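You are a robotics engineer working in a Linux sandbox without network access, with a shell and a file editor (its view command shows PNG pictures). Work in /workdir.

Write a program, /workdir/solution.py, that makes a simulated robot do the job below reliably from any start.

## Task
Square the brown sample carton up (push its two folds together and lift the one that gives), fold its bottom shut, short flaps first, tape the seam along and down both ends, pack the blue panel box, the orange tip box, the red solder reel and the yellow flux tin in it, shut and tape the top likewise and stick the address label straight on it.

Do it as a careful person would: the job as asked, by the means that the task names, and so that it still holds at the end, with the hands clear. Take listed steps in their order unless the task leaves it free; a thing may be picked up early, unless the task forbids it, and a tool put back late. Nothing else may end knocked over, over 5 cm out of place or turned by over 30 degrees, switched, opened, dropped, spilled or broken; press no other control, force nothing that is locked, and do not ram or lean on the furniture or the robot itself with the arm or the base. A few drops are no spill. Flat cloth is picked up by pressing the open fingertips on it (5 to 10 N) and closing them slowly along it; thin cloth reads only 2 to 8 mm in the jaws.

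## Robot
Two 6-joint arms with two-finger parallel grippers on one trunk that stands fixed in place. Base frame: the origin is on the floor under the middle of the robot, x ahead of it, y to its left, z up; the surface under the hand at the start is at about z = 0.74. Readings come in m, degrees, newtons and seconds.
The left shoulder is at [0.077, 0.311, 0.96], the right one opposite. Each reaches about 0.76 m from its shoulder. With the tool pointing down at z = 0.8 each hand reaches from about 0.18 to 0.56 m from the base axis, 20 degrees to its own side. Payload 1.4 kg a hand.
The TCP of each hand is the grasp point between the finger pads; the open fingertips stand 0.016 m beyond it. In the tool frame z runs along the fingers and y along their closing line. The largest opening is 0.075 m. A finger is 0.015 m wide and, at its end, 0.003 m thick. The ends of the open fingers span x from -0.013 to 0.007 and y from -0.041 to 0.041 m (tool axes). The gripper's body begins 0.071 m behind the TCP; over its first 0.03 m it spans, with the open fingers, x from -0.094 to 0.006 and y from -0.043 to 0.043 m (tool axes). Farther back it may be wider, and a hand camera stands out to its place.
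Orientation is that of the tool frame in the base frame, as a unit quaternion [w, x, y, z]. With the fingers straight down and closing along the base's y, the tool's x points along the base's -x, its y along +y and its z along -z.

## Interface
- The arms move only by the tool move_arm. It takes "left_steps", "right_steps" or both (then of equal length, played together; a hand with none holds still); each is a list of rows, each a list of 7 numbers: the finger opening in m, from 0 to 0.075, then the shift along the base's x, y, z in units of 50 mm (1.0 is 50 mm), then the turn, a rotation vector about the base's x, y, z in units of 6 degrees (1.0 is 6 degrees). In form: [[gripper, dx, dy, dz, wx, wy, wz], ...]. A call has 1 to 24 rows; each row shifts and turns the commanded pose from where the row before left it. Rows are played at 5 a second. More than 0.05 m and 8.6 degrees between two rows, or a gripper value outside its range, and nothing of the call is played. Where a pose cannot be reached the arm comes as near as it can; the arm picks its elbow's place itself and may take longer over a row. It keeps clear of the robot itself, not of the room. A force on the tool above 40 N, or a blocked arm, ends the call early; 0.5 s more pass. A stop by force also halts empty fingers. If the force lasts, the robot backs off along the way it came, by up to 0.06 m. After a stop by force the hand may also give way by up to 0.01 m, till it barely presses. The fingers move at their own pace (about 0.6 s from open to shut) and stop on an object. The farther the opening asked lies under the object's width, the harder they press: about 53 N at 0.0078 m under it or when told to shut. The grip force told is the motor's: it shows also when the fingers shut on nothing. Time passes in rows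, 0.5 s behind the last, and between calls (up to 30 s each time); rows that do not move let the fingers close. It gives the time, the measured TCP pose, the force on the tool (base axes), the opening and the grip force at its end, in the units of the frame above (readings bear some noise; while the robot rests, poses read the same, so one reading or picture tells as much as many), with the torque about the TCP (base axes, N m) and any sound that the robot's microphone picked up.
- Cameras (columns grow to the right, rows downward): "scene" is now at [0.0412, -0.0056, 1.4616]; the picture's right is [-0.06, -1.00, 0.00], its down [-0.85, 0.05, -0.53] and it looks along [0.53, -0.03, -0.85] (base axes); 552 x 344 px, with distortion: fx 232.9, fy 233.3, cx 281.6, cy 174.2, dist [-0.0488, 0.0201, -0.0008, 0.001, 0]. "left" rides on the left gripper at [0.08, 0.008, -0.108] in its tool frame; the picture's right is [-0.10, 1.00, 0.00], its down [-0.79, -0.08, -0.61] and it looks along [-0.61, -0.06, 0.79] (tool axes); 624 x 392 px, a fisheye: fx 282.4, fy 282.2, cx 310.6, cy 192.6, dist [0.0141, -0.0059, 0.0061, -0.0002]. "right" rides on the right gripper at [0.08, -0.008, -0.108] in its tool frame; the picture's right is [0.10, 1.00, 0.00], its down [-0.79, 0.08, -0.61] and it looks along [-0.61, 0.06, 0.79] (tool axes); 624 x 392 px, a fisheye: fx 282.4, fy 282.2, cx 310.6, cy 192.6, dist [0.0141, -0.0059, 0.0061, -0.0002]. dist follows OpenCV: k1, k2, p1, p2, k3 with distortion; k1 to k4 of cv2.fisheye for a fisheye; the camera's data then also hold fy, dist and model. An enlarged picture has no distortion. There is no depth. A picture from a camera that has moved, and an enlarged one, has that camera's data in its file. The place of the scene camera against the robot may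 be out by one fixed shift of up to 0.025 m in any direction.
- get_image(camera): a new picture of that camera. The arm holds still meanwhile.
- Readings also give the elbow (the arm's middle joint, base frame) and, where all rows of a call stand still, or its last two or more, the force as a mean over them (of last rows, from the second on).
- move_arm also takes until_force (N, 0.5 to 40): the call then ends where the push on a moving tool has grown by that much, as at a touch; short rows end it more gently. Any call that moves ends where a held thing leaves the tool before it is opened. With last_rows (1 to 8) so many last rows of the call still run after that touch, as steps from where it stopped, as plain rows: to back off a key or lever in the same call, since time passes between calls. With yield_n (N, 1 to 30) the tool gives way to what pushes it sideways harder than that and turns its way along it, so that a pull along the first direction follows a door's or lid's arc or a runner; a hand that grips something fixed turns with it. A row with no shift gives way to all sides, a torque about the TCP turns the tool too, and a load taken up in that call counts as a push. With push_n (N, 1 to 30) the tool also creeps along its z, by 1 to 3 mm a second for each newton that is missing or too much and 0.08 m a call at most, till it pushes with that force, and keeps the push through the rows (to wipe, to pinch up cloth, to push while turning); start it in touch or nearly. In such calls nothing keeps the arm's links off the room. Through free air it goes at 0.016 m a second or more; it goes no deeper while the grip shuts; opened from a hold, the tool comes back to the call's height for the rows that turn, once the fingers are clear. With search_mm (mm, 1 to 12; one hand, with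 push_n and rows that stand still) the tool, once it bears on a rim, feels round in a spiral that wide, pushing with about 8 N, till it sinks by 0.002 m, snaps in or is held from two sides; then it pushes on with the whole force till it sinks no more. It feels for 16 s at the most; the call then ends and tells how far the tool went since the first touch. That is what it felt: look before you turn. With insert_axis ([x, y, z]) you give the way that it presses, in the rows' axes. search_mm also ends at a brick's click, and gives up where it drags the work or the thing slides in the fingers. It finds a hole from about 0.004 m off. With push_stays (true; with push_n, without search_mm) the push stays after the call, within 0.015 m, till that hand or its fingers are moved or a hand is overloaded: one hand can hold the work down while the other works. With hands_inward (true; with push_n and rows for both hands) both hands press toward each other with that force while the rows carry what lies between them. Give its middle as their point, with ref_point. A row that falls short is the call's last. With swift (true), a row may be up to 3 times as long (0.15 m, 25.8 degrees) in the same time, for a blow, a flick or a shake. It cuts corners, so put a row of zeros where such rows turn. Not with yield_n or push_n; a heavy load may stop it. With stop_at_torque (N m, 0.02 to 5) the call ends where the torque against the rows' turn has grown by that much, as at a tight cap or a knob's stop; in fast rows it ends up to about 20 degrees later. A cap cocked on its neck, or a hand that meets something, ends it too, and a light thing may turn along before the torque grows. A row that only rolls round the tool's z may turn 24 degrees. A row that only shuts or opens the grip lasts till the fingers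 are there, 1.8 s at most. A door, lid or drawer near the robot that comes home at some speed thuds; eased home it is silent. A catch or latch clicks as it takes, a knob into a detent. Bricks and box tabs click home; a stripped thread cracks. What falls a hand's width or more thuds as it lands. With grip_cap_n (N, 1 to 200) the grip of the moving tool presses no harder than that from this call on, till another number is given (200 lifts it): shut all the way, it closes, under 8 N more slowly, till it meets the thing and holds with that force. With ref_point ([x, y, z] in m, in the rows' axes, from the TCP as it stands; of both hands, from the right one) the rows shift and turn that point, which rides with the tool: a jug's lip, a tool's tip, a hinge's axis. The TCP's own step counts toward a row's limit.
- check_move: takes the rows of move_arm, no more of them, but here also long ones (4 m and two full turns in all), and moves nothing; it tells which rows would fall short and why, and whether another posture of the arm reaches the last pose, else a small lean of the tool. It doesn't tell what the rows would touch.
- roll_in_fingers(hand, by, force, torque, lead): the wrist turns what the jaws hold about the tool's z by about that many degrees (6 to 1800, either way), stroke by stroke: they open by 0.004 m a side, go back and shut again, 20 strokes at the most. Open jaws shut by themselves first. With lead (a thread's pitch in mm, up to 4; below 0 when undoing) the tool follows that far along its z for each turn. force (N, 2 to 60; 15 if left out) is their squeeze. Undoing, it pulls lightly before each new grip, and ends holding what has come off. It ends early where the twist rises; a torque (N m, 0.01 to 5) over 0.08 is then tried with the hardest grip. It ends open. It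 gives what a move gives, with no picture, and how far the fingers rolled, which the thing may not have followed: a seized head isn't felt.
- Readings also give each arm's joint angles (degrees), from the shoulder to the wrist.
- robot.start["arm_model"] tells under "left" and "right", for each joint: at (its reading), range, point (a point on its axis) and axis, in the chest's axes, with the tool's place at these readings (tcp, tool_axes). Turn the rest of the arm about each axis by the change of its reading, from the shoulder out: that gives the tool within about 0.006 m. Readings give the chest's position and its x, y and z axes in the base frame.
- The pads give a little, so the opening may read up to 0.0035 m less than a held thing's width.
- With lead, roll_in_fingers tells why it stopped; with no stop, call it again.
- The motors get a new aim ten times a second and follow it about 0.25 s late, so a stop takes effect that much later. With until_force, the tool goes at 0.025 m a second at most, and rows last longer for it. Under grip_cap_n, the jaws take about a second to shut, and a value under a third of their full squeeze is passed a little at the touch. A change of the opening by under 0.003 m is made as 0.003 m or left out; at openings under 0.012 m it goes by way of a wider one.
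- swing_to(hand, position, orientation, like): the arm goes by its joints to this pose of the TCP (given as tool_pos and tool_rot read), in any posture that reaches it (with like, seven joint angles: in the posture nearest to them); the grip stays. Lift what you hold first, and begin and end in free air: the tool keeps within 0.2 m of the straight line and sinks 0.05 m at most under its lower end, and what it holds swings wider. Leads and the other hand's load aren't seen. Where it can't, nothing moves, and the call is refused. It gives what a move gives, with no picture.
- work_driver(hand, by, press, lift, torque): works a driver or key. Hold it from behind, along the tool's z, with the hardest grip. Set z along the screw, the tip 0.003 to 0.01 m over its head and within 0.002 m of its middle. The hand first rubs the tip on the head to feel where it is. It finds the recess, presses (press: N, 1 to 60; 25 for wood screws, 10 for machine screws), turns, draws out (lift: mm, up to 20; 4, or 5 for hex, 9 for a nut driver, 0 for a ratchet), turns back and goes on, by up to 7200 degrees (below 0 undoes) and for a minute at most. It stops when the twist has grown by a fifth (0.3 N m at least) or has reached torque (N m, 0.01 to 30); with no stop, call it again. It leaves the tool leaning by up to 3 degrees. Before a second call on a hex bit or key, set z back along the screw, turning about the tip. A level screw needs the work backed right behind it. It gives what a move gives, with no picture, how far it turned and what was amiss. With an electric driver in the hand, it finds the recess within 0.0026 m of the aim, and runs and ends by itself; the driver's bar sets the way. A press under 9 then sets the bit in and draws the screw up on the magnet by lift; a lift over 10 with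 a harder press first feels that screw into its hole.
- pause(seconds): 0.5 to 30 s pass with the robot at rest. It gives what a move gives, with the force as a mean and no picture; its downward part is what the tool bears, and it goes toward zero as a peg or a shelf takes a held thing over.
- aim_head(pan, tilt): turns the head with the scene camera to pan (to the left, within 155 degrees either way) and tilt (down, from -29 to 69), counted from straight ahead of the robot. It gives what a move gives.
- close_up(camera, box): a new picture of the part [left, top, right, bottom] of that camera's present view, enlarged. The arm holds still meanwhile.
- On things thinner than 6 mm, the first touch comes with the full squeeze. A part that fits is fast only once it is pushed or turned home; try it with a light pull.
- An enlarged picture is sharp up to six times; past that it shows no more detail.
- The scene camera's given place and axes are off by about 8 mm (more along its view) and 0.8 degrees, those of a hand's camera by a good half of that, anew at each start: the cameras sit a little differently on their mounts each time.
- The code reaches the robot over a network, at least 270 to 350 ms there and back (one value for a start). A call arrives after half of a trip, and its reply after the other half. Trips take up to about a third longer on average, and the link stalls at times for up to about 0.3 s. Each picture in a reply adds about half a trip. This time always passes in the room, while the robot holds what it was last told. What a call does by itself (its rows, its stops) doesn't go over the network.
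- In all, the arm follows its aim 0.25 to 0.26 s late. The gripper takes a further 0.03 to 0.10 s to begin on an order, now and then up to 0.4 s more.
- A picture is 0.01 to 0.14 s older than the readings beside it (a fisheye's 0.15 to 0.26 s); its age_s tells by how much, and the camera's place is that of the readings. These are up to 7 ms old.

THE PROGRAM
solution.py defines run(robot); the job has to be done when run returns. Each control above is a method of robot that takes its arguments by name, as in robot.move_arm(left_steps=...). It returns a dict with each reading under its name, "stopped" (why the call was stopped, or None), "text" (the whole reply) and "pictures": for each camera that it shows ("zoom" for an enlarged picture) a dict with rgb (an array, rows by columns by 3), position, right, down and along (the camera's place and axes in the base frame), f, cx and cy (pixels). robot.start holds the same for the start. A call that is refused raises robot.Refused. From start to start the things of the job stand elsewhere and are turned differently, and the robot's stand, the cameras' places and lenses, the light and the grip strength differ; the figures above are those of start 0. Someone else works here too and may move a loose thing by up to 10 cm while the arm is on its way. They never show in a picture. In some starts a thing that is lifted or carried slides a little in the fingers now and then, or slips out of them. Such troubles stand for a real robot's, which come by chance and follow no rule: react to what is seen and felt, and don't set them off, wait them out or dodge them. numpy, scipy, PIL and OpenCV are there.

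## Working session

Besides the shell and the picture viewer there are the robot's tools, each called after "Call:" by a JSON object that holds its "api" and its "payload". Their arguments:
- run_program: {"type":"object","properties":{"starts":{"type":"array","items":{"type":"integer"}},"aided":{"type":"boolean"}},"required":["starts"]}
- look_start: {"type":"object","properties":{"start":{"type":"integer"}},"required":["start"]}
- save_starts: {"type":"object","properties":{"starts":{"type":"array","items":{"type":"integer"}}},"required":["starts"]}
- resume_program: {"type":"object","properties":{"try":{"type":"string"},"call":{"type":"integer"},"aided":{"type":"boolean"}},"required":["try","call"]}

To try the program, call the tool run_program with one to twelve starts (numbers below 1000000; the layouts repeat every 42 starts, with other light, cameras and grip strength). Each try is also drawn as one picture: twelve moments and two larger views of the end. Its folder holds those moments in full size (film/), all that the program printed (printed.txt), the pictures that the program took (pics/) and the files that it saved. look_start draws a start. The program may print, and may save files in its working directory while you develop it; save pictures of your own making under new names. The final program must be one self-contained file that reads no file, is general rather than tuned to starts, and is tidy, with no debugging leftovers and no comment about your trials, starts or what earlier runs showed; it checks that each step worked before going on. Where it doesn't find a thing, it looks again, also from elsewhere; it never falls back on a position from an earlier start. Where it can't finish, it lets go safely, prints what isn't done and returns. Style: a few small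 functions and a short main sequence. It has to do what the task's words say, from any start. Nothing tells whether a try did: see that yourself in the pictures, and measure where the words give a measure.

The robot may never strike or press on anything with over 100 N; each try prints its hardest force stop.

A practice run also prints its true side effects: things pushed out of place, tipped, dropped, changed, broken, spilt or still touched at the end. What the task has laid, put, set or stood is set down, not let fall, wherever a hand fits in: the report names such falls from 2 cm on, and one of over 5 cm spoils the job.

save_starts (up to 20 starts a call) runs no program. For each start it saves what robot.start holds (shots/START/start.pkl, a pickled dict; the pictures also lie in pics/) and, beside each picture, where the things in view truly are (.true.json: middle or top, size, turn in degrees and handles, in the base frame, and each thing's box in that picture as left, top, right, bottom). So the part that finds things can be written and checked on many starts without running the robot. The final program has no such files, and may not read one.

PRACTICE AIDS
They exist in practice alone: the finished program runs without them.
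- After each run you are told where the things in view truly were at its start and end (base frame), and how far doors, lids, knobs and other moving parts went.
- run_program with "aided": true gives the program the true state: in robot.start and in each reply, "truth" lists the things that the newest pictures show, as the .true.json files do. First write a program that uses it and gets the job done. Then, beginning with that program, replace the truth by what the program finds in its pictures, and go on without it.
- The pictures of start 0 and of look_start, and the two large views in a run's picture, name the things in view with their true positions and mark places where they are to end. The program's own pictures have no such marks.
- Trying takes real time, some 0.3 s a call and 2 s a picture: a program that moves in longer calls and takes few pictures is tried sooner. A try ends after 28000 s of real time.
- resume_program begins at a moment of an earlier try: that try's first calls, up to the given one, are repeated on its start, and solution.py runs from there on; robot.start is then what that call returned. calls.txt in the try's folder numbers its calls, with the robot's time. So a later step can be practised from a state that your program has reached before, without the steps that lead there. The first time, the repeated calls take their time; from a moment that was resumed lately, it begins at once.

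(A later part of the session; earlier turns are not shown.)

```bash
cd /workdir; cat src/c_see.py src/d_things.py src/e_bench.py
```

```text
# ---------------------------------------------------------------- seeing

# log(red / green) and log(blue / green), counted from the table's
HUES = {'table': (0, 0), 'blue': (-.12, .25), 'sheen': (.14, .1), 'grey': (.23, -.25), 'card': (.45, -.59),
        'tape': (.62, -.83), 'orange': (.78, -.96), 'red': (1.1, -.36), 'pink': (.6, -.22), 'yellow': (.36, -1.3)}
COLOURS = [*HUES, 'dark', 'white']
FINGERS = np.array([(x, s * y, z) for s in (1, -1) for x, y, z in
                    ((.007, .003, .016), (-.008, .003, .016), (.007, .023, -.05), (-.07, .023, -.05))])


def logs(picture):
    return np.log(cv2.GaussianBlur(picture['rgb'].astype(np.float32), (0, 0), .8) + 8)


def table_colour(picture):
    """The commonest bluish colour."""
    light = logs(picture)
    blueness = light[..., 2] - light[..., 0]
    return np.median(light[blueness > .75 * np.percentile(blueness, 93)], 0)


class View:
    """A picture sorted into colours, with its camera corrected by `fix` (a shift and a turn)."""

    def __init__(self, picture, table, fix=np.zeros(6)):
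        self.picture = picture
        self.correct(fix)
        self.matrix = np.array([[picture['f'], 0, picture['cx']], [0, picture.get('fy', picture['f']), picture['cy']],
                                [0, 0, 1]])
        self.dist = vec(*picture.get('dist', np.zeros(5)))
        self.fisheye = picture.get('model') == 'fisheye'
        light = logs(picture) - table
        self.hue = light[..., (0, 2)] - light[..., 1:2]
        self.colour = np.argmin([((self.hue - centre) ** 2).sum(-1) for centre in HUES.values()], 0)
        grey = self.colour == COLOURS.index('grey')
        self.colour[grey & (light[..., 1] < -.05)] = COLOURS.index('dark')
        self.colour[grey & (light[..., 1] > .3)] = COLOURS.index('white')

    def correct(self, fix):
        self.origin = self.picture['position'] + fix[:3]
        self.axes = cv2.Rodrigues(fix[3:])[0] @ np.column_stack([self.picture[k] for k in ('right', 'down', 'along')])

    def project(self, points):
        local = (points - self.origin) @ self.axes
        flat = local[..., :2] / np.maximum(local[..., 2:], .01)
        radius, k = np.linalg.norm(flat, axis=-1, keepdims=True) + 1e-9, self.dist
        if self.fisheye:
            flat = flat / radius * np.arctan(radius) * np.polyval([*k[::-1], 1], np.arctan(radius) ** 2)
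        else:
            flat = flat * (1 + k[0] * radius ** 2 + k[1] * radius ** 4)
        return flat * np.diag(self.matrix)[:2] + self.matrix[:2, 2]

    def on_level(self, pixels, z):
        """Where the pixels' rays meet the height z."""
        undistort = cv2.fisheye.undistortPoints if self.fisheye else cv2.undistortPoints
        flat = undistort(np.reshape(pixels, (-1, 1, 2)).astype(float), self.matrix, self.dist)[:, 0]
        rays = np.c_[flat, np.ones(len(flat))] @ self.axes.T
        return self.origin + rays * (z - self.origin[2]) / rays[:, 2:]

    def has(self, colours):
        return np.isin(self.colour, [COLOURS.index(name) for name in colours.split()])

    def draw(self, solids):
        """The mask of convex solids, each given by its corners."""
        mask = np.zeros(self.colour.shape, np.uint8)
        for corners in solids:
            pixels = np.clip(self.project(corners) * 16, -1e6, 1e6).astype(np.int32)
            cv2.fillConvexPoly(mask, cv2.convexHull(pixels), 1, shift=4)
        return mask

    def share(self, solids, colours, outside=()):
        """How much of the solids' outline has these colours."""
        mask = self.draw(solids) > self.draw(outside)
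        return self.has(colours)[mask].mean() if mask.any() else 0.

    def misfit(self, looks, outside):
        """The bare table inside the outline and the thing's colours just around it, against its colours inside."""
        inside = self.draw([solid for _, solids in looks for solid in solids])
        around = cv2.dilate(inside, np.ones((int(inside.sum() ** .5 / 3) | 1,) * 2)) > inside | self.draw(outside)
        own = self.has(' '.join(colours for colours, _ in looks).replace('dark', '') or 'dark')
        return (self.has('table')[inside > 0].sum() + own[around].sum()) / (own[inside > 0].sum() + 1)

    def hue_at(self, points):
        return cv2.mean(self.hue, self.draw([Box(point, np.full(3, .003)).corners() for point in points]))[:2] * vec(1, 1)

    def blobs(self, colours, z, outside=()):
        """The patches of these colours as points at height z, the largest first."""
        mask = cv2.morphologyEx((self.has(colours) > self.draw(outside)).astype(np.uint8), cv2.MORPH_OPEN, np.ones((2, 2)))
        count, labels, stats, _ = cv2.connectedComponentsWithStats(mask)
        order = 1 + np.argsort(-stats[1:, cv2.CC_STAT_AREA])
        return [self.on_level(np.argwhere(labels == i)[:, ::-1], z) for i in order[:8] if stats[i, cv2.CC_STAT_AREA] > 8]

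    def fit(self, looks, guesses, moves, outside=()):
        """The values for which looks(values), a list of (colours, solids), covers its colours best."""
        other = np.where(self.has('table'), -1, -.2)
        worth = {colours: np.where(self.has(colours) > self.draw(outside), 1, other).astype(np.float32)
                 for colours, _ in looks(guesses[0])}

        def score(values):
            total, covered = 0., np.zeros(self.colour.shape, np.uint8)
            for colours, solids in looks(values):
                mask = cv2.subtract(self.draw(solids), covered)
                total += cv2.mean(worth[colours], mask)[0] * cv2.countNonZero(mask)
                covered |= mask
            return total

        def climb(values, sizes):
            best, start, most = score(values), values, 36 * np.abs(moves).max(0)
            for size in sizes:
                before = None
                while before != best:
                    before = best
                    for move in np.vstack([moves, -moves]) * size:
                        while (abs(values + move - start) <= most).all() and (tried := score(values + move)) > best:
                            best, values = tried, values + move
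            return values, best

        guesses = sorted((vec(*guess) for guess in guesses), key=score)[-4:]
        return climb(max((climb(guess, (4, 2)) for guess in guesses), key=lambda found: found[1])[0], (1, .5, .25))[0]

    def fingertip(self, tcp, axes, reach):
        """The pixel of the shut fingers' tip, within `reach` of where it should be, and how well the wedge fits."""
        tip = tcp + axes @ TIP
        pixel = self.project(tip)
        scale = self.matrix[0, 0] / ((tip - self.origin) @ self.axes[:, 2])
        half, room = int(.022 * scale), int(reach * scale)
        edge = 2 * (half + room)
        column, row = np.clip(np.round(pixel), 0, np.array(self.colour.shape[::-1])).astype(int) + edge
        wedge = np.pad(self.draw([tcp + FINGERS @ axes.T]), edge)[row - half:row + half + 1, column - half:column + half + 1]
        ring = cv2.dilate(wedge, np.ones((half // 2 * 2 + 1,) * 2)) - wedge
        template = (wedge / max(wedge.sum(), 1) - ring / max(ring.sum(), 1)).astype(np.float32)
        dark = np.pad(self.has('dark').astype(np.float32), edge, constant_values=.5)
        half += room
        match = cv2.matchTemplate(dark[row - half:row + half + 1, column - half:column + half + 1], template, cv2.TM_CCORR)
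        _, quality, _, place = cv2.minMaxLoc(match)
        return pixel + place - room, quality


def camera_fix(sightings):
    """The scene camera's shift and turn that put the fingertips, each a (view, tcp, axes), where they are seen."""
    fix = np.zeros(6)
    for reach in (.055, .015):
        found = [(view, tcp + axes @ TIP, *view.fingertip(tcp, axes, reach)) for view, tcp, axes in sightings]
        found = [entry for entry in found if entry[3] > .6]

        def misses(fix):
            for view, *_ in sightings:
                view.correct(fix)
            return np.array([(view.project(tip) - pixel) / view.matrix[0, 0] * norm(tip - view.origin)
                             for view, tip, pixel, _ in found]).ravel()

        prior = vec(.02, .02, .02, .012, .012, .012)
        fix = least_squares(lambda fix: np.r_[misses(fix) / .003, fix / prior], fix, loss='soft_l1', x_scale=prior).x
        agreeing = (np.linalg.norm(misses(fix).reshape(-1, 2), axis=1) < .01).sum()
    return fix, agreeing


# ---------------------------------------------------------------- the things

LENGTH, WIDTH, HEIGHT, FLAP = .227, .157, .1, .075      # the carton's outside
BOTTOM_UP, UPRIGHT = .171, .1                           # the height of its upper creases
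CARTON, GUN, FEEDER = 'carton', 'tape gun', 'label feeder'


class Spot(NamedTuple):
    """Where a thing stands on the table, how it is turned, and how far the carton's creases are bent."""
    x: float
    y: float
    yaw: float
    bend: float = 0.

    @property
    def axes(self):
        return spin(2, self.yaw)

    def at(self, x=0., y=0., z=0.):
        return vec(self.x, self.y, TABLE) + self.axes @ vec(x, y, z)

    def shifted(self, x=0., y=0., turn=0.):
        return Spot(*self.at(x, y)[:2], self.yaw + turn, self.bend)

    def toward(self, other, part):
        return Spot(*(vec(*self) + part * (vec(*other) - self)))

    def apart(self, other):
        """How far a point a hand's width from the middle is from its place in the other spot."""
        return norm(self.at() - other.at()) + .1 * abs(np.radians(self.yaw - other.yaw))

    def box(self, x, y, z):
        """The box over these three ranges of the thing's own axes."""
        low, high = np.transpose([x, y, z])
        return Box(self.at(*(low + high) / 2), (high - low) / 2, self.axes)

    def block(self, length, width, height):
        return self.box((-length / 2, length / 2), (-width / 2, width / 2), (0, height))

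    def drum(self, radius, heights, x=0., y=0.):
        rim = spin(2, np.arange(0, 360, 20))[..., 0] * radius
        return np.vstack([self.at(x, y, z) + rim for z in heights])


class Item(NamedTuple):
    colour: str
    size: tuple
    period: int             # the turn after which it looks the same; 0 if it is round
    bends = ()              # bends to try, from the least to the most, if it has creases

    def boxes(self, spot):
        return [spot.block(*self.size)]

    def looks(self, spot):
        solid = spot.block(*self.size).corners() if self.period else spot.drum(self.size[0] / 2, (0, self.size[2]))
        return [(self.colour, [solid])]


class Gun:
    """Lies on its side; x runs from the handle to the roller."""
    colour, size, period, bends = 'red', (.3, .125, .055), 360, ()

    def boxes(self, spot):
        return [spot.box((-.154, -.02), (-.03, -.004), (0, .045)), spot.box((-.018, .092), (-.035, .05), (0, .058)),
                spot.box((-.005, .08), (-.048, .063), (0, .058)), spot.box((.08, .154), (-.063, -.02), (0, .055))]

    def looks(self, spot):
        band = np.array([spot.at(x, y, z) for x, y in ((.13, -.0555), (.086, .032)) for z in (.005, .053)])
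        return [('red', [spot.box((-.1535, -.03), (-.028, -.006), (.014, .044)).corners(),
                         spot.drum(.034, (.055,), .037, .0075)]),
                ('dark', [spot.drum(.0125, (.054,), .141, -.05)]),
                ('tape orange', [spot.drum(.055, (.005, .053), .037, .0075), spot.drum(.0125, (.005, .053), .141, -.05), band])]


class Feeder(NamedTuple):
    """The label hangs over its edge toward -y."""
    loaded: bool = True
    colour, size, period, bends = 'dark', (.12, .118, .075), 360, ()

    def boxes(self, spot):
        return [spot.block(*self.size), spot.box((-.031, .031), (-.083, 0), (.07, .076))]

    def looks(self, spot):
        return [('white', [spot.box((-.031, .031), (-.083, .017), (.074, .075)).corners()])] * self.loaded + [
            ('dark', [spot.box((-.059, .059), (-.05, .059), (0, .075)).corners()])]


class Flat:
    """The carton as it comes; the fold that gives is toward +x, and the bottom flaps are toward -y."""
    colour, size, period, bends = 'card', (.372, .246, .008), 180, ()

    def boxes(self, spot):
        return [spot.block(*self.size)]

    def looks(self, spot):
        return [('card', [spot.block(*self.size).corners()])]


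class Tube:
    """The opened carton on its side; bend is the angle of its short walls to the table."""
    colour, size, period, bends = 'card', (.33, .246, .157), 180, (2, 45, 90, 120)

    def boxes(self, spot):
        shift, height = .152 * cos(spot.bend), .152 * sin(spot.bend) + .005
        return [spot.box((part * shift - .114 + min(0, shift / 3), part * shift + .114 + max(0, shift / 3)),
                         (-.123, .123), (part * height, (part + 1 / 3) * height)) for part in (0, 1 / 3, 2 / 3)]

    def looks(self, spot):
        floor = spot.block(LENGTH, .246, .004 + .004 * cos(spot.bend)).corners()
        return [('card', [np.vstack([floor, floor + spot.axes @ vec(cos(spot.bend), 0, sin(spot.bend)) * .153])])]


class Sleeve:
    """The opened carton on its end, with no flap folded; bend is the angle between its walls."""
    colour, size, period, bends, rim = 'card', (.3, .2, .246), 180, (25, 60, 90, 125), BOTTOM_UP

    def boxes(self, spot):
        short, long = spot.shifted(turn=spot.bend), spot
        return [Box(spot.at(z=.123) + s * apart * across.axes[:, 0], vec(half, .002, .123), wall.axes)
                for wall, half, across, apart in ((short, WIDTH / 2, long, .112), (long, LENGTH / 2, short, .0765))
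                for s in (1, -1)]

    def looks(self, spot):
        return [(self.colour, [box.corners() for box in self.boxes(spot)])]


class Standing(NamedTuple):
    """The squared carton, x along its seam; bend is how far the pair of flaps being worked on is folded in."""
    rim: float              # the height of the upper creases
    pair: str
    colour, size, period, bends = 'card tape', (.3, .2, .24), 180, (-60, 0, 50, 95)

    def boxes(self, spot):
        short, long = (spot.bend, 0) if self.pair == 'short' else (90, spot.bend)
        flaps = []
        for turn, half, across, angle in ((0, .112, .072, short), (180, .112, .072, short),
                                          (90, .0765, .11, long), (270, .0765, .11, long)):
            axes = spin(2, spot.yaw + turn) @ spin(1, -angle)
            flaps.append(Box(spot.shifted(turn=turn).at(half, 0, self.rim) + axes[:, 2] * FLAP / 2,
                             vec(.002, across, FLAP / 2), axes))
        return [spot.block(LENGTH, WIDTH, self.rim), *flaps]

    def looks(self, spot):
        return [(self.colour, [box.corners() for box in self.boxes(spot)])]


ITEMS = {'blue panel box': Item('blue sheen', (.08, .046, .038), 180),
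         'orange tip box': Item('orange tape', (.1, .032, .024), 180),
         'red solder reel': Item('red pink', (.052, .052, .032), 0),
         'yellow flux tin': Item('yellow', (.048, .048, .03), 0)}


PARKED = {hand: Aim(vec(.25, .4 * s, .99), leaning(heading(-160 * s))) for hand, s in SIDE.items()}


class Bench:
    """What is known of the table and the things on it."""

    def __init__(self, arms):
        self.arms = arms
        self.fix = np.zeros(6)
        self.kinds = {GUN: Gun(), CARTON: Flat(), FEEDER: Feeder(), **ITEMS}
        self.spots = {}
        self.furniture = [Box(vec(.5, 0, .72), vec(.5, 1, .1)), Box(vec(.85, 0, .9), vec(.25, .35, .15)),
                          Box(vec(.5, .75, 1), vec(1, .2, 1))]
        self.park()
        arms.call('aim_head', pan=0, tilt=55)
        self.tables = {camera: table_colour(self.picture('get_image', camera=camera)) for camera in ('scene', *SIDE)}
        self.wide()

    def picture(self, name, **arguments):
        return next(iter(self.arms.call(name, **arguments)['pictures'].values()))

    def wide(self):
        self.whole = View(self.picture('get_image', camera='scene'), self.tables['scene'], self.fix)
        return self.whole

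    def close(self, point, half):
        """An enlarged view that reaches `half` above and below the point."""
        size = self.whole.colour.shape[::-1]
        half = vec(1.4, 1) * half * self.whole.matrix[0, 0] / ((point - self.whole.origin) @ self.whole.axes[:, 2])
        middle = np.clip(self.whole.project(point), half, size - half)
        box = [int(edge) for edge in (*(middle - half), *(middle + half))]
        self.detail = View(self.picture('close_up', camera='scene', box=box), self.tables['scene'], self.fix)
        return self.detail

    def from_hand(self, hand):
        return View(self.picture('get_image', camera=hand), self.tables[hand])

    def things(self, *but):
        return [box for name, spot in self.spots.items() if name not in but for box in self.kinds[name].boxes(spot)]

    def obstacles(self, *but):
        return self.furniture + self.things(*but)

    def go(self, stage, *but):
        """Takes the hands through free air to their aims; an idle hand that is in the way is parked first."""
        def apart(hand):
            return arms.apart(hand, joints(hand, stage[hand]), stage[hand].grip)

        arms, obstacles = self.arms, self.obstacles(*but)
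        idle = set(SIDE) - set(arms.load)
        for hand in sorted(stage, key=apart, reverse=True):
            if OTHER[hand] in idle and (apart(hand) < .04 or arms.plan(hand, stage[hand], obstacles) is None):
                arms.travel(OTHER[hand], PARKED[OTHER[hand]], obstacles)
            arms.travel(hand, stage[hand], obstacles)
            idle.discard(hand)

    def park(self, *hands):
        self.go({hand: PARKED[hand] for hand in hands or set(SIDE) - set(self.arms.load)})

    def calibrate(self):
        """Corrects the scene camera's pose by where it sees the fingertips."""
        sightings = []
        for pair in (((.28, .12, .86), (.5, -.1, .86)), ((.5, .1, .86), (.28, -.12, .86)),
                     ((.38, .05, .86), (.44, -.28, .86)), ((.38, .07, .97), (.38, -.07, .97)),
                     ((.5, .2, .89), (.38, -.03, .86))):
            self.go({hand: Aim(vec(*point), leaning(-X, 15, -SIDE[hand] * Y, 35)) for hand, point in zip(SIDE, pair)})
            view = self.close(np.mean(pair, 0), .18)
            for hand, s in SIDE.items():
                tcp, axes = self.arms.pose(hand)
                sightings.append((view, tcp + vec(.002, .007 * s, 0), axes))     # a leaning hand droops
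        self.fix, agreeing = camera_fix(sightings)
        self.park()
        if agreeing < 6:
            raise Trouble('the scene camera does not see the fingertips')

    def survey(self):
        """Finds the table's edges, the board at its back, the wall beside it, and all things."""
        top = self.wide().blobs('table', TABLE)[0]
        (self.near, self.right), (far, self.left) = np.percentile(top[:, :2], (.2, 99.8), axis=0)
        self.near += .005
        self.back = far - .21
        self.furniture = [Box(vec(self.near + .35, 0, TABLE - .1), vec(.36, 1, .1)),
                          Box(vec(far, (self.left + self.right) / 2, .9), vec(.21, .24, .16)),
                          Box(vec(.5, self.left + .22, 1), vec(1, .2, 1))]
        for name in self.kinds:
            self.find(name)

    def hiding(self, name):
        """The outlines of what else is known to stand about."""
        return [self.furniture[1].corners(), TRUNK[0].corners()] * (name != CARTON) + [
            solid for other, spot in self.spots.items() if other != name and self.kinds[other].size[2] > .01
            for _, solids in self.kinds[other].looks(spot) for solid in solids]

    def patches(self, name, view):
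        """The places on the table where the view shows the thing's colour."""
        kind = self.kinds[name]
        middles = [np.median(patch, 0) for patch in view.blobs(kind.colour, TABLE + .7 * kind.size[2], self.hiding(name))]
        return [Spot(x, y, 0) for x, y, _ in middles if self.near < x < self.back + .1 and self.right < y < self.left][:4]

    def match(self, name, view, guesses):
        """The spot near one of the guesses where the view shows this thing, or None."""
        kind, hiding = self.kinds[name], [] if view.fisheye else self.hiding(name)
        guesses = guesses + [guess._replace(bend=bend) for guess in guesses for bend in kind.bends]
        moves = [(.002, 0, 0, 0), (0, .002, 0, 0), *[(0, 0, .2 / kind.size[0], 0)] * bool(kind.period),
                 *[(0, 0, 0, 2), (*.005 * heading(guesses[0].yaw)[:2], 0, 2)] * bool(kind.bends)]

        def spot_of(values):
            return Spot(*values[:3], np.clip(values[3], min(kind.bends, default=0), max(kind.bends, default=0)))

        spot = spot_of(view.fit(lambda values: kind.looks(spot_of(values)), guesses, np.array(moves), hiding))
        shares = [[view.share(solids, colours, hiding) for colours in (own, 'table')]
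                  for own, solids in kind.looks(spot) if kind.colour in own]
        if view.fisheye:                                # seen from low down, shiny things mirror the table
            return spot if all(own > .15 for own, _ in shares) else None
        self.misfit = view.misfit(kind.looks(spot), hiding + [self.furniture[1].corners()])
        return spot if all(own > .2 and own > 2 * table for own, table in shares) and self.misfit < .25 else None

    def search(self, name, view):
        """Where the thing is in this view, however it is turned, or None."""
        last = self.spots.get(name, Spot(0, 0, -90))
        most = 30 if name == CARTON and name in self.spots else self.kinds[name].period // 2
        guesses = [Spot(place.x, place.y, last.yaw + turn, last.bend)
                   for place in self.patches(name, view) for turn in range(-most, most + 1, 15)]
        return self.match(name, view, guesses) if guesses else None

    def close_on(self, name, spot):
        size = self.kinds[name].size
        return self.close(spot.at(z=size[2] / 2), .06 + .45 * max(size))

    def sightings(self, name):
        """Tries where the thing was, then all over the table, then again with the arms out of the way."""
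        if name in self.spots:
            yield self.match(name, self.close_on(name, self.spots[name]), [self.spots[name]])
            self.wide()
        for _ in range(2):
            for place in self.patches(name, self.whole):
                yield self.search(name, self.close_on(name, place))
            self.park()
            self.wide()

    def find(self, name):
        spot = next(filter(None, self.sightings(name)), None)
        if spot is None:
            raise Trouble('the %s is nowhere to be seen' % name)
        self.spots[name] = spot
        return spot

    def approach(self, name, plan):
        """Goes to the first stage of plan(spot), afresh if the thing has moved by then. Returns the other stages."""
        for _ in range(4):
            spot = self.spots[name]
            stages = plan(spot)
            self.go(stages[0])
            if self.find(name).apart(spot) < .012:
                self.go({hand: aim for hand, aim in stages[0].items() if self.arms.aim[hand] is not aim})
                return stages[1:]
        raise Trouble('the %s does not stay in one place' % name)

    def holds(self, spot):
        """Whether the spot is well on the table."""
        return self.near + .06 < spot.x and self.right + .05 < spot.y < self.left - .06

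    def room(self, points, *but):
        """How far the points are from the nearest thing."""
        balls = np.c_[points, np.zeros(len(points))]
        return min(box.gap(balls).min() for box in self.furniture[1:] + self.things(*but))


def drag(bench, name, top, shift, press):
    """A fingertip presses on the thing's own point `top`, and slides the thing along the table."""
    def plan(spot):
        def way(hand, lean, turn):
            out = outward(hand, spot.at())
            aim = touching(spot.at(*top), leaning(spin(2, turn) @ -out, 0, out, lean), -Z)
            return [aim.moved(.05 * Z), aim.moved(.012 * Z), aim.pressing(-press * Z),
                    aim.moved(shift).pressing(-press * Z, .6 * press * unit(shift)),
                    aim.moved(shift).pressing(-press / 3 * Z), aim.moved(shift + .05 * Z)]
        return either(way, bench.obstacles(name), (15, 30, 42, 54, 66), (0, 45, -45))[0]

    near, *stages = bench.approach(name, plan)
    bench.arms.follow(near, within=.003)
    bench.arms.stroke(*stages)
    x, y, *rest = bench.spots[name]
    bench.spots[name] = Spot(x + shift[0], y + shift[1], *rest)
    bench.find(name)
```

```bash
cd /workdir; cat src/i_gun.py src/j_tape.py; cat dev/x3.py dev/res dev/lg dev/sum dev/y1.py; ls runs | tail -12
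```

```text
# ---------------------------------------------------------------- handling the tape gun

ROLLER, BALANCE, GUN_WEIGHT = vec(.141, -.05, .029), vec(.015, 0, .026), 4 * Z
GUN_BALLS = np.vstack([beads((-.14, -.017, .029), (-.02, -.017, .029), .018, 6),
                       beads((.09, -.03, .029), ROLLER, .026, 2),
                       np.c_[vec(.037, .0075, .029) + .028 * spin(2, np.arange(0, 360, 60))[..., 0], np.full(6, .031)]])
TO_MOVE = [Hold(vec(x, -.017, .029), frame(vec(sin(slant), 0, -cos(slant)), -X))
           for x, slant in ((-.06, 18), (-.068, 8), (-.076, 0), (-.088, -10))]
TO_TAPE = Hold(vec(-.05, -.017, .025), frame(vec(sin(10), 0, -cos(10)), X))     # the wrist half a turn round


def over_gun(hold, spot, height, grip=0.):
    return hold.aim(spot.at(*BALANCE) + height * Z, spot.axes, BALANCE, grip)


def holds_gun(bench):
    return .016 < bench.arms.width('right') < .03


def handle_seen(bench, spot):
    """The spot, shifted sideways to where the right hand's camera sees the handle."""
    points = np.vstack([spot.at(), *bench.from_hand('right').blobs('red', TABLE + .04)])
    x, y, _ = ((points - spot.at(0, -.017)) @ spot.axes).T
    handle = y[(abs(x + .06) < .025) & (abs(y) < .045)]
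    return spot.shifted(0, np.median(handle)) if len(handle) > 100 else spot


def take_gun(bench, hold):
    """Lifts the gun by its handle, and returns where it lay."""
    def over(spot, *heights):
        return [{'right': over_gun(hold, spot, height, .066)} for height in heights]

    arms = bench.arms
    for _ in range(4):
        arms.follow(*bench.approach(GUN, lambda spot: over(spot, .09, .05)), within=.003, limit=8)
        seen = handle_seen(bench, bench.spots[GUN])
        arms.follow(*over(seen, .045, 0), within=.004, limit=8, tries=2)
        arms.grip('right', 0)
        arms.wait(.5)
        if holds_gun(bench):
            spot = bench.spots.pop(GUN)
            arms.load['right'] = hold.load(GUN_BALLS)
            arms.glide(*({'right': over_gun(hold, seen, up).pressing(NONE, GUN_WEIGHT)} for up in (.01, .09)), step=.01)
            return spot
        arms.let_go('right', .06)
    raise Trouble('the tape gun cannot be gripped')


def put_gun(bench, hold, spot):
    arms = bench.arms
    above, near = ({'right': over_gun(hold, spot, up).pressing(NONE, GUN_WEIGHT)} for up in (.1, .025))
    bench.go(above)
    arms.follow(near)
    arms.glide({'right': over_gun(hold, spot, -.002)}, step=.005)
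    arms.let_go('right', .06, .08)
    del arms.load['right']
    bench.spots[GUN] = spot
    bench.find(GUN)


def gun_rest(bench):
    """A free spot off to the right, where the gun lies so that the hand can take it either way round."""
    def room(spot):
        balls = placed(GUN_BALLS, spot.at(), spot.axes)
        free = min(box.gap(balls).min() for box in bench.furniture[1:] + bench.things(GUN) + TRUNK)
        on_table = min(balls[4:, 0].min() - bench.near, balls[4:, 1].min() - bench.right) - .03
        aside = (np.linalg.norm((balls[:, :2] - (.42, 0)) * (.7, 1), axis=1) - balls[:, 3]).min()
        return min(free / .035, 1) + min(on_table / .02, 0) + 4 * min(aside, .34)

    def ease(spot):
        aims = [over_gun(hold, spot, up, .06) for hold in (TO_MOVE[1], TO_TAPE) for up in (0, .1)]
        return comfort('right', aims, bench.obstacles(GUN)).min()

    spots = [Spot(x, y, angle_of(x - .06, y + .3) + turn) for x in np.arange(.22, .56, .02)
             for y in np.arange(-.6, -.15, .025) for turn in (70, 85, 100, -70, -85, -100)]
    return max(sorted(spots, key=room)[-600:], key=lambda spot: room(spot) + 2 * min(ease(spot), .6))


def easiest_hold(bench, *spots):
    """The hold that suits the gun best at all these spots, and its score."""
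    scores = [comfort('right', [over_gun(hold, spot, up, .06) for spot in spots for up in (0, .09)],
                      bench.obstacles(GUN)).min().clip(max=.7) for hold in TO_MOVE]
    return TO_MOVE[np.argmax(scores)], max(scores)


def move_gun(bench, goal):
    for _ in range(3):
        if easiest_hold(bench, bench.spots[GUN])[1] < .4:
            drag(bench, GUN, vec(.037, .0075, .058), .045 * X, 12)      # the handle is too near the trunk
    hold = easiest_hold(bench, bench.spots[GUN], goal)[0]
    take_gun(bench, hold)
    put_gun(bench, hold, goal)


# ---------------------------------------------------------------- taping

def on_top(bench, spot, x=0., y=0., z=0.):
    return spot.at(x, y, bench.kinds[CARTON].rim + .0035 + z)


def holding_shut(bench, spot):
    """The left fingers, astride the seam toward its left end, close both long flaps and hold them down."""
    def way(hand, tilt):
        def aim(angle):
            width = min(.075, 2 * (.0765 - .056 * sin(angle) + .003 * cos(angle)))
            return Aim(on_top(bench, spot, -.075, 0, .056 * cos(angle)), leaning(-spot.axes[:, 0], tilt), width, TIP + .006 * X)
        return [aim(45).moved(.06 * Z), aim(45).moved(.01 * Z),
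                *(aim(angle).pressing(NONE, -5 * Z) for angle in (55, 65, 75, 85)), aim(90).pressing(-12 * Z)]
    return either(way, bench.obstacles(CARTON), (42, 34, 26), hands=['left'])[0]


def rolling(bench, spot, x, z, push=NONE):
    """The gun upright, its roller at this place over the seam."""
    axes = spot.axes @ np.column_stack([-Z, X, -Y])
    return TO_TAPE.aim(on_top(bench, spot, x, 0, z), axes, ROLLER).pressing(spot.axes @ push, GUN_WEIGHT)


def roller_error(bench):
    """The level shift from where the scene camera sees the held gun's roller to where the arm reads it."""
    arms = bench.arms
    roller, axes = arms.point('right', arms.aim['right'].at), arms.pose('right')[1] @ TO_TAPE.axes.T
    view, parts = bench.close(roller + .04 * Z, .12), Gun().looks(Spot(0, 0, 0))

    def looks(values):
        turned = rot(roller - view.origin, values[2]) @ axes
        return [(colours, [roller - vec(*values[:2], 0) + (solid - TABLE * Z - ROLLER) @ turned.T for solid in solids])
                for colours, solids in parts]

    guesses = list(product(np.linspace(-.03, .03, 5), np.linspace(-.03, .03, 5), [0]))
    values = view.fit(looks, guesses, np.array([(.002, 0, 0), (0, .002, 0), (0, 0, 1), (0, .002, 1), (0, .002, -1)]))
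    return vec(*values[:2], 0)


def roll_tape(bench, spot):
    """Rolls tape up the right end wall and along the seam to past its middle."""
    arms, error = bench.arms, np.zeros(3)

    def roll(x, z, push=NONE):
        aim = rolling(bench, spot, x, z, push).moved(error)
        if push.any():
            felt = arms.feel('right', aim)
            error[:] += felt
            if felt[2] < -.014:
                raise Trouble('the roller slid off the carton')
        elif not arms.follow({'right': aim}, within=.003, limit=9, tries=4):
            raise Trouble('the tape gun was stopped')

    roll(.175, -.015)
    error += roller_error(bench)
    for press in (6, 8, 9):
        roll(.15, -.055)
        arms.sounds = ''
        for part in (.3, .6):
            roll(.126, -.055, -part * press * X)
        for z in (-.055, -.055, -.045, -.035, -.025, -.015, -.008):
            roll(.126, z, -press * X)
        roll(.126, -.008, -X)
        if 'rip' in arms.sounds:
            break
    else:
        raise Trouble('the tape does not stick')
    roll(.128, .022)
    roll(.095, .022)
    for press in (2, 4):
        roll(.095, .0125, -press * Z)
    for x in np.linspace(.095, .012, 6):
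        roll(x, .0125, -6 * Z)
    with suppress(Trouble):                             # the left hand may be in the way
        for x in (-.005, -.022):
            roll(x, .0125, -6 * Z)


def lay_strip(bench):
    """One strip of tape while the left hand holds the flaps shut; whether the gun rolled all the way."""
    arms = bench.arms
    bring(bench, -40)
    bench.park('left')
    rest = take_gun(bench, TO_TAPE)
    try:
        bench.approach(CARTON, lambda spot: [{'right': rolling(bench, spot, .18, .03)}])
        arms.follow(*bench.approach(CARTON, lambda spot: holding_shut(bench, spot)), limit=12, tries=2)
        bench.spots[CARTON] = bench.spots[CARTON]._replace(bend=90)
        roll_tape(bench, bench.find(CARTON))
        rolled = True
    except Trouble as trouble:
        print('Taping:', trouble)
        rolled = False
    here = arms.aim['right']._replace(point=arms.point('right', arms.aim['right'].at), push=NONE)
    arms.lead['right'] = np.zeros(6)
    arms.glide(*({'right': here.moved(up * Z + .007 * bench.spots[CARTON].axes[:, 0])} for up in (.04, .135)))   # parts the tape
    arms.withdraw('left')
    put_gun(bench, TO_TAPE, rest)
    bench.park()
    bench.find(CARTON)
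    return rolled


def taped(bench):
    """Whether the seam differs in hue from the card beside it, all along its +x half."""
    spot = bench.spots[CARTON]
    view = bench.close_on(CARTON, spot)
    for x in np.linspace(0, .1, 6):
        card, *tape = (view.hue_at([on_top(bench, spot, x, y) for y in places]) for places in ((-.05, .05), [-.011], [.011]))
        if min(norm(hue - card) for hue in tape) < .1:
            return False
    return True


def tape_seam(bench):
    """Two strips, each from an end wall to past the middle."""
    for turn in (0, -180):
        bench.spots[CARTON] = bench.spots[CARTON].shifted(turn=turn)
        if not any(lay_strip(bench) and taped(bench) for _ in range(3)):
            raise Trouble('the seam is not taped')
NAMES='aside square stand short long tape over pack short2 long2 tape2 label home'.split()
def shots(f):
    def g(b):
        f(b); shot(b,.17)
    return g
_ls=label_skew
def label_skew(b):
    r=_ls(b); t=D.fresh.get('address label',{}); log('   label skew',r,'true',t.get('centre'),t.get('yaw'),D.fresh.get('C',{}).get('yaw')); return r
def run(robot):
    steps(robot,[(n,shots(f)) for n,(_,f) in zip(NAMES,STEPS)])
#!/bin/bash
# res "<run prefix>:<mark> ..." <runner files...>: solution.py that goes on from any of these marks
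cd /workdir; P=$1; shift
python3 - $P <<'PY'
import sys,pickle,base64,glob
o=[]
for a in sys.argv[1:]:
    r,m=a.split(':'); R=sorted(glob.glob('runs/'+r+'*'))[0]
    n,blob,*t=pickle.load(open(R+'/state.pkl','rb'))[m]
    o.append((m,base64.b64encode(blob).decode())); print(R,m,'call',n)
open('dev/_state.py','w').write('RESUME=%r\n'%(o,))
PY
dev/mk dev/dbg.py dev/_state.py "$@"
#!/bin/bash
# lg <run prefix> <from mark or -> [lines]: the log from that mark on
cd /workdir; for d in runs/$1*; do echo $d; if [ "${2:--}" = - ]; then cat $d/log.txt; else sed -n "/== $2 /,\$p" $d/log.txt; fi | grep -v -E '^ +(File|D.tag|~|raise|steps|Traceback)|^Traceback|^$' | sed -E 's/ [a-z]{2,3}f=-?[01]\b//g; s/ +/ /g; s/\[ /[/g; s/ w 0.0( |$)/ /g; s/; the commanded pose is now the measured one//; s/ bw=[0-9]+//; s/ rw=[0-9]+//' | cut -c1-170 | head -${3:-60}; done
#!/bin/bash
# sum <run prefix> [lines]: marks, warnings and the end of each log
cd /workdir; for d in runs/$1*; do echo "$d: $(grep '^==' $d/log.txt | awk '{printf "%s:%s ",$2,$4}')"; grep -E '^  ! |PRINT|low comfort|taped|in carton|label skew' $d/log.txt | grep -v -E "heard: (snap|rip|snap, rip)'\]" | cut -c1-150 | sed -E 's/ +/ /g; s/move_arm //' | head -${3:-12}; sed -n "$(grep -n '^==' $d/log.txt | tail -1 | cut -d: -f1),\$p" $d/log.txt | grep -v -E '^  ! |^==|^ +(File|D.tag|~|raise|steps|f\(b|\^)|^Traceback|^$' | sed -E 's/ [a-z]{2,3}f=-?[01]\b//g; s/ +/ /g' | cut -c1-140 | tail -${2:-5}; done
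def skew(b,to):
    src=TU.replace('90',str(to)); g=dict(globals()); exec(src,g); log('-- to',to); g['true_up'](b)
def t(b):
    skew(b,78); log('-- square'); true_up(b); skew(b,100); log('-- square'); true_up(b)
def run(robot):
    steps(robot,[('square',0),('stand',stand_up),('t',t),('short',fold_short)])
106_start0
107_start0
108_start12
109_start9
110_start0
110_start12
110_start2
110_start3
110_start6
110_start7
110_start8
110_start9
```

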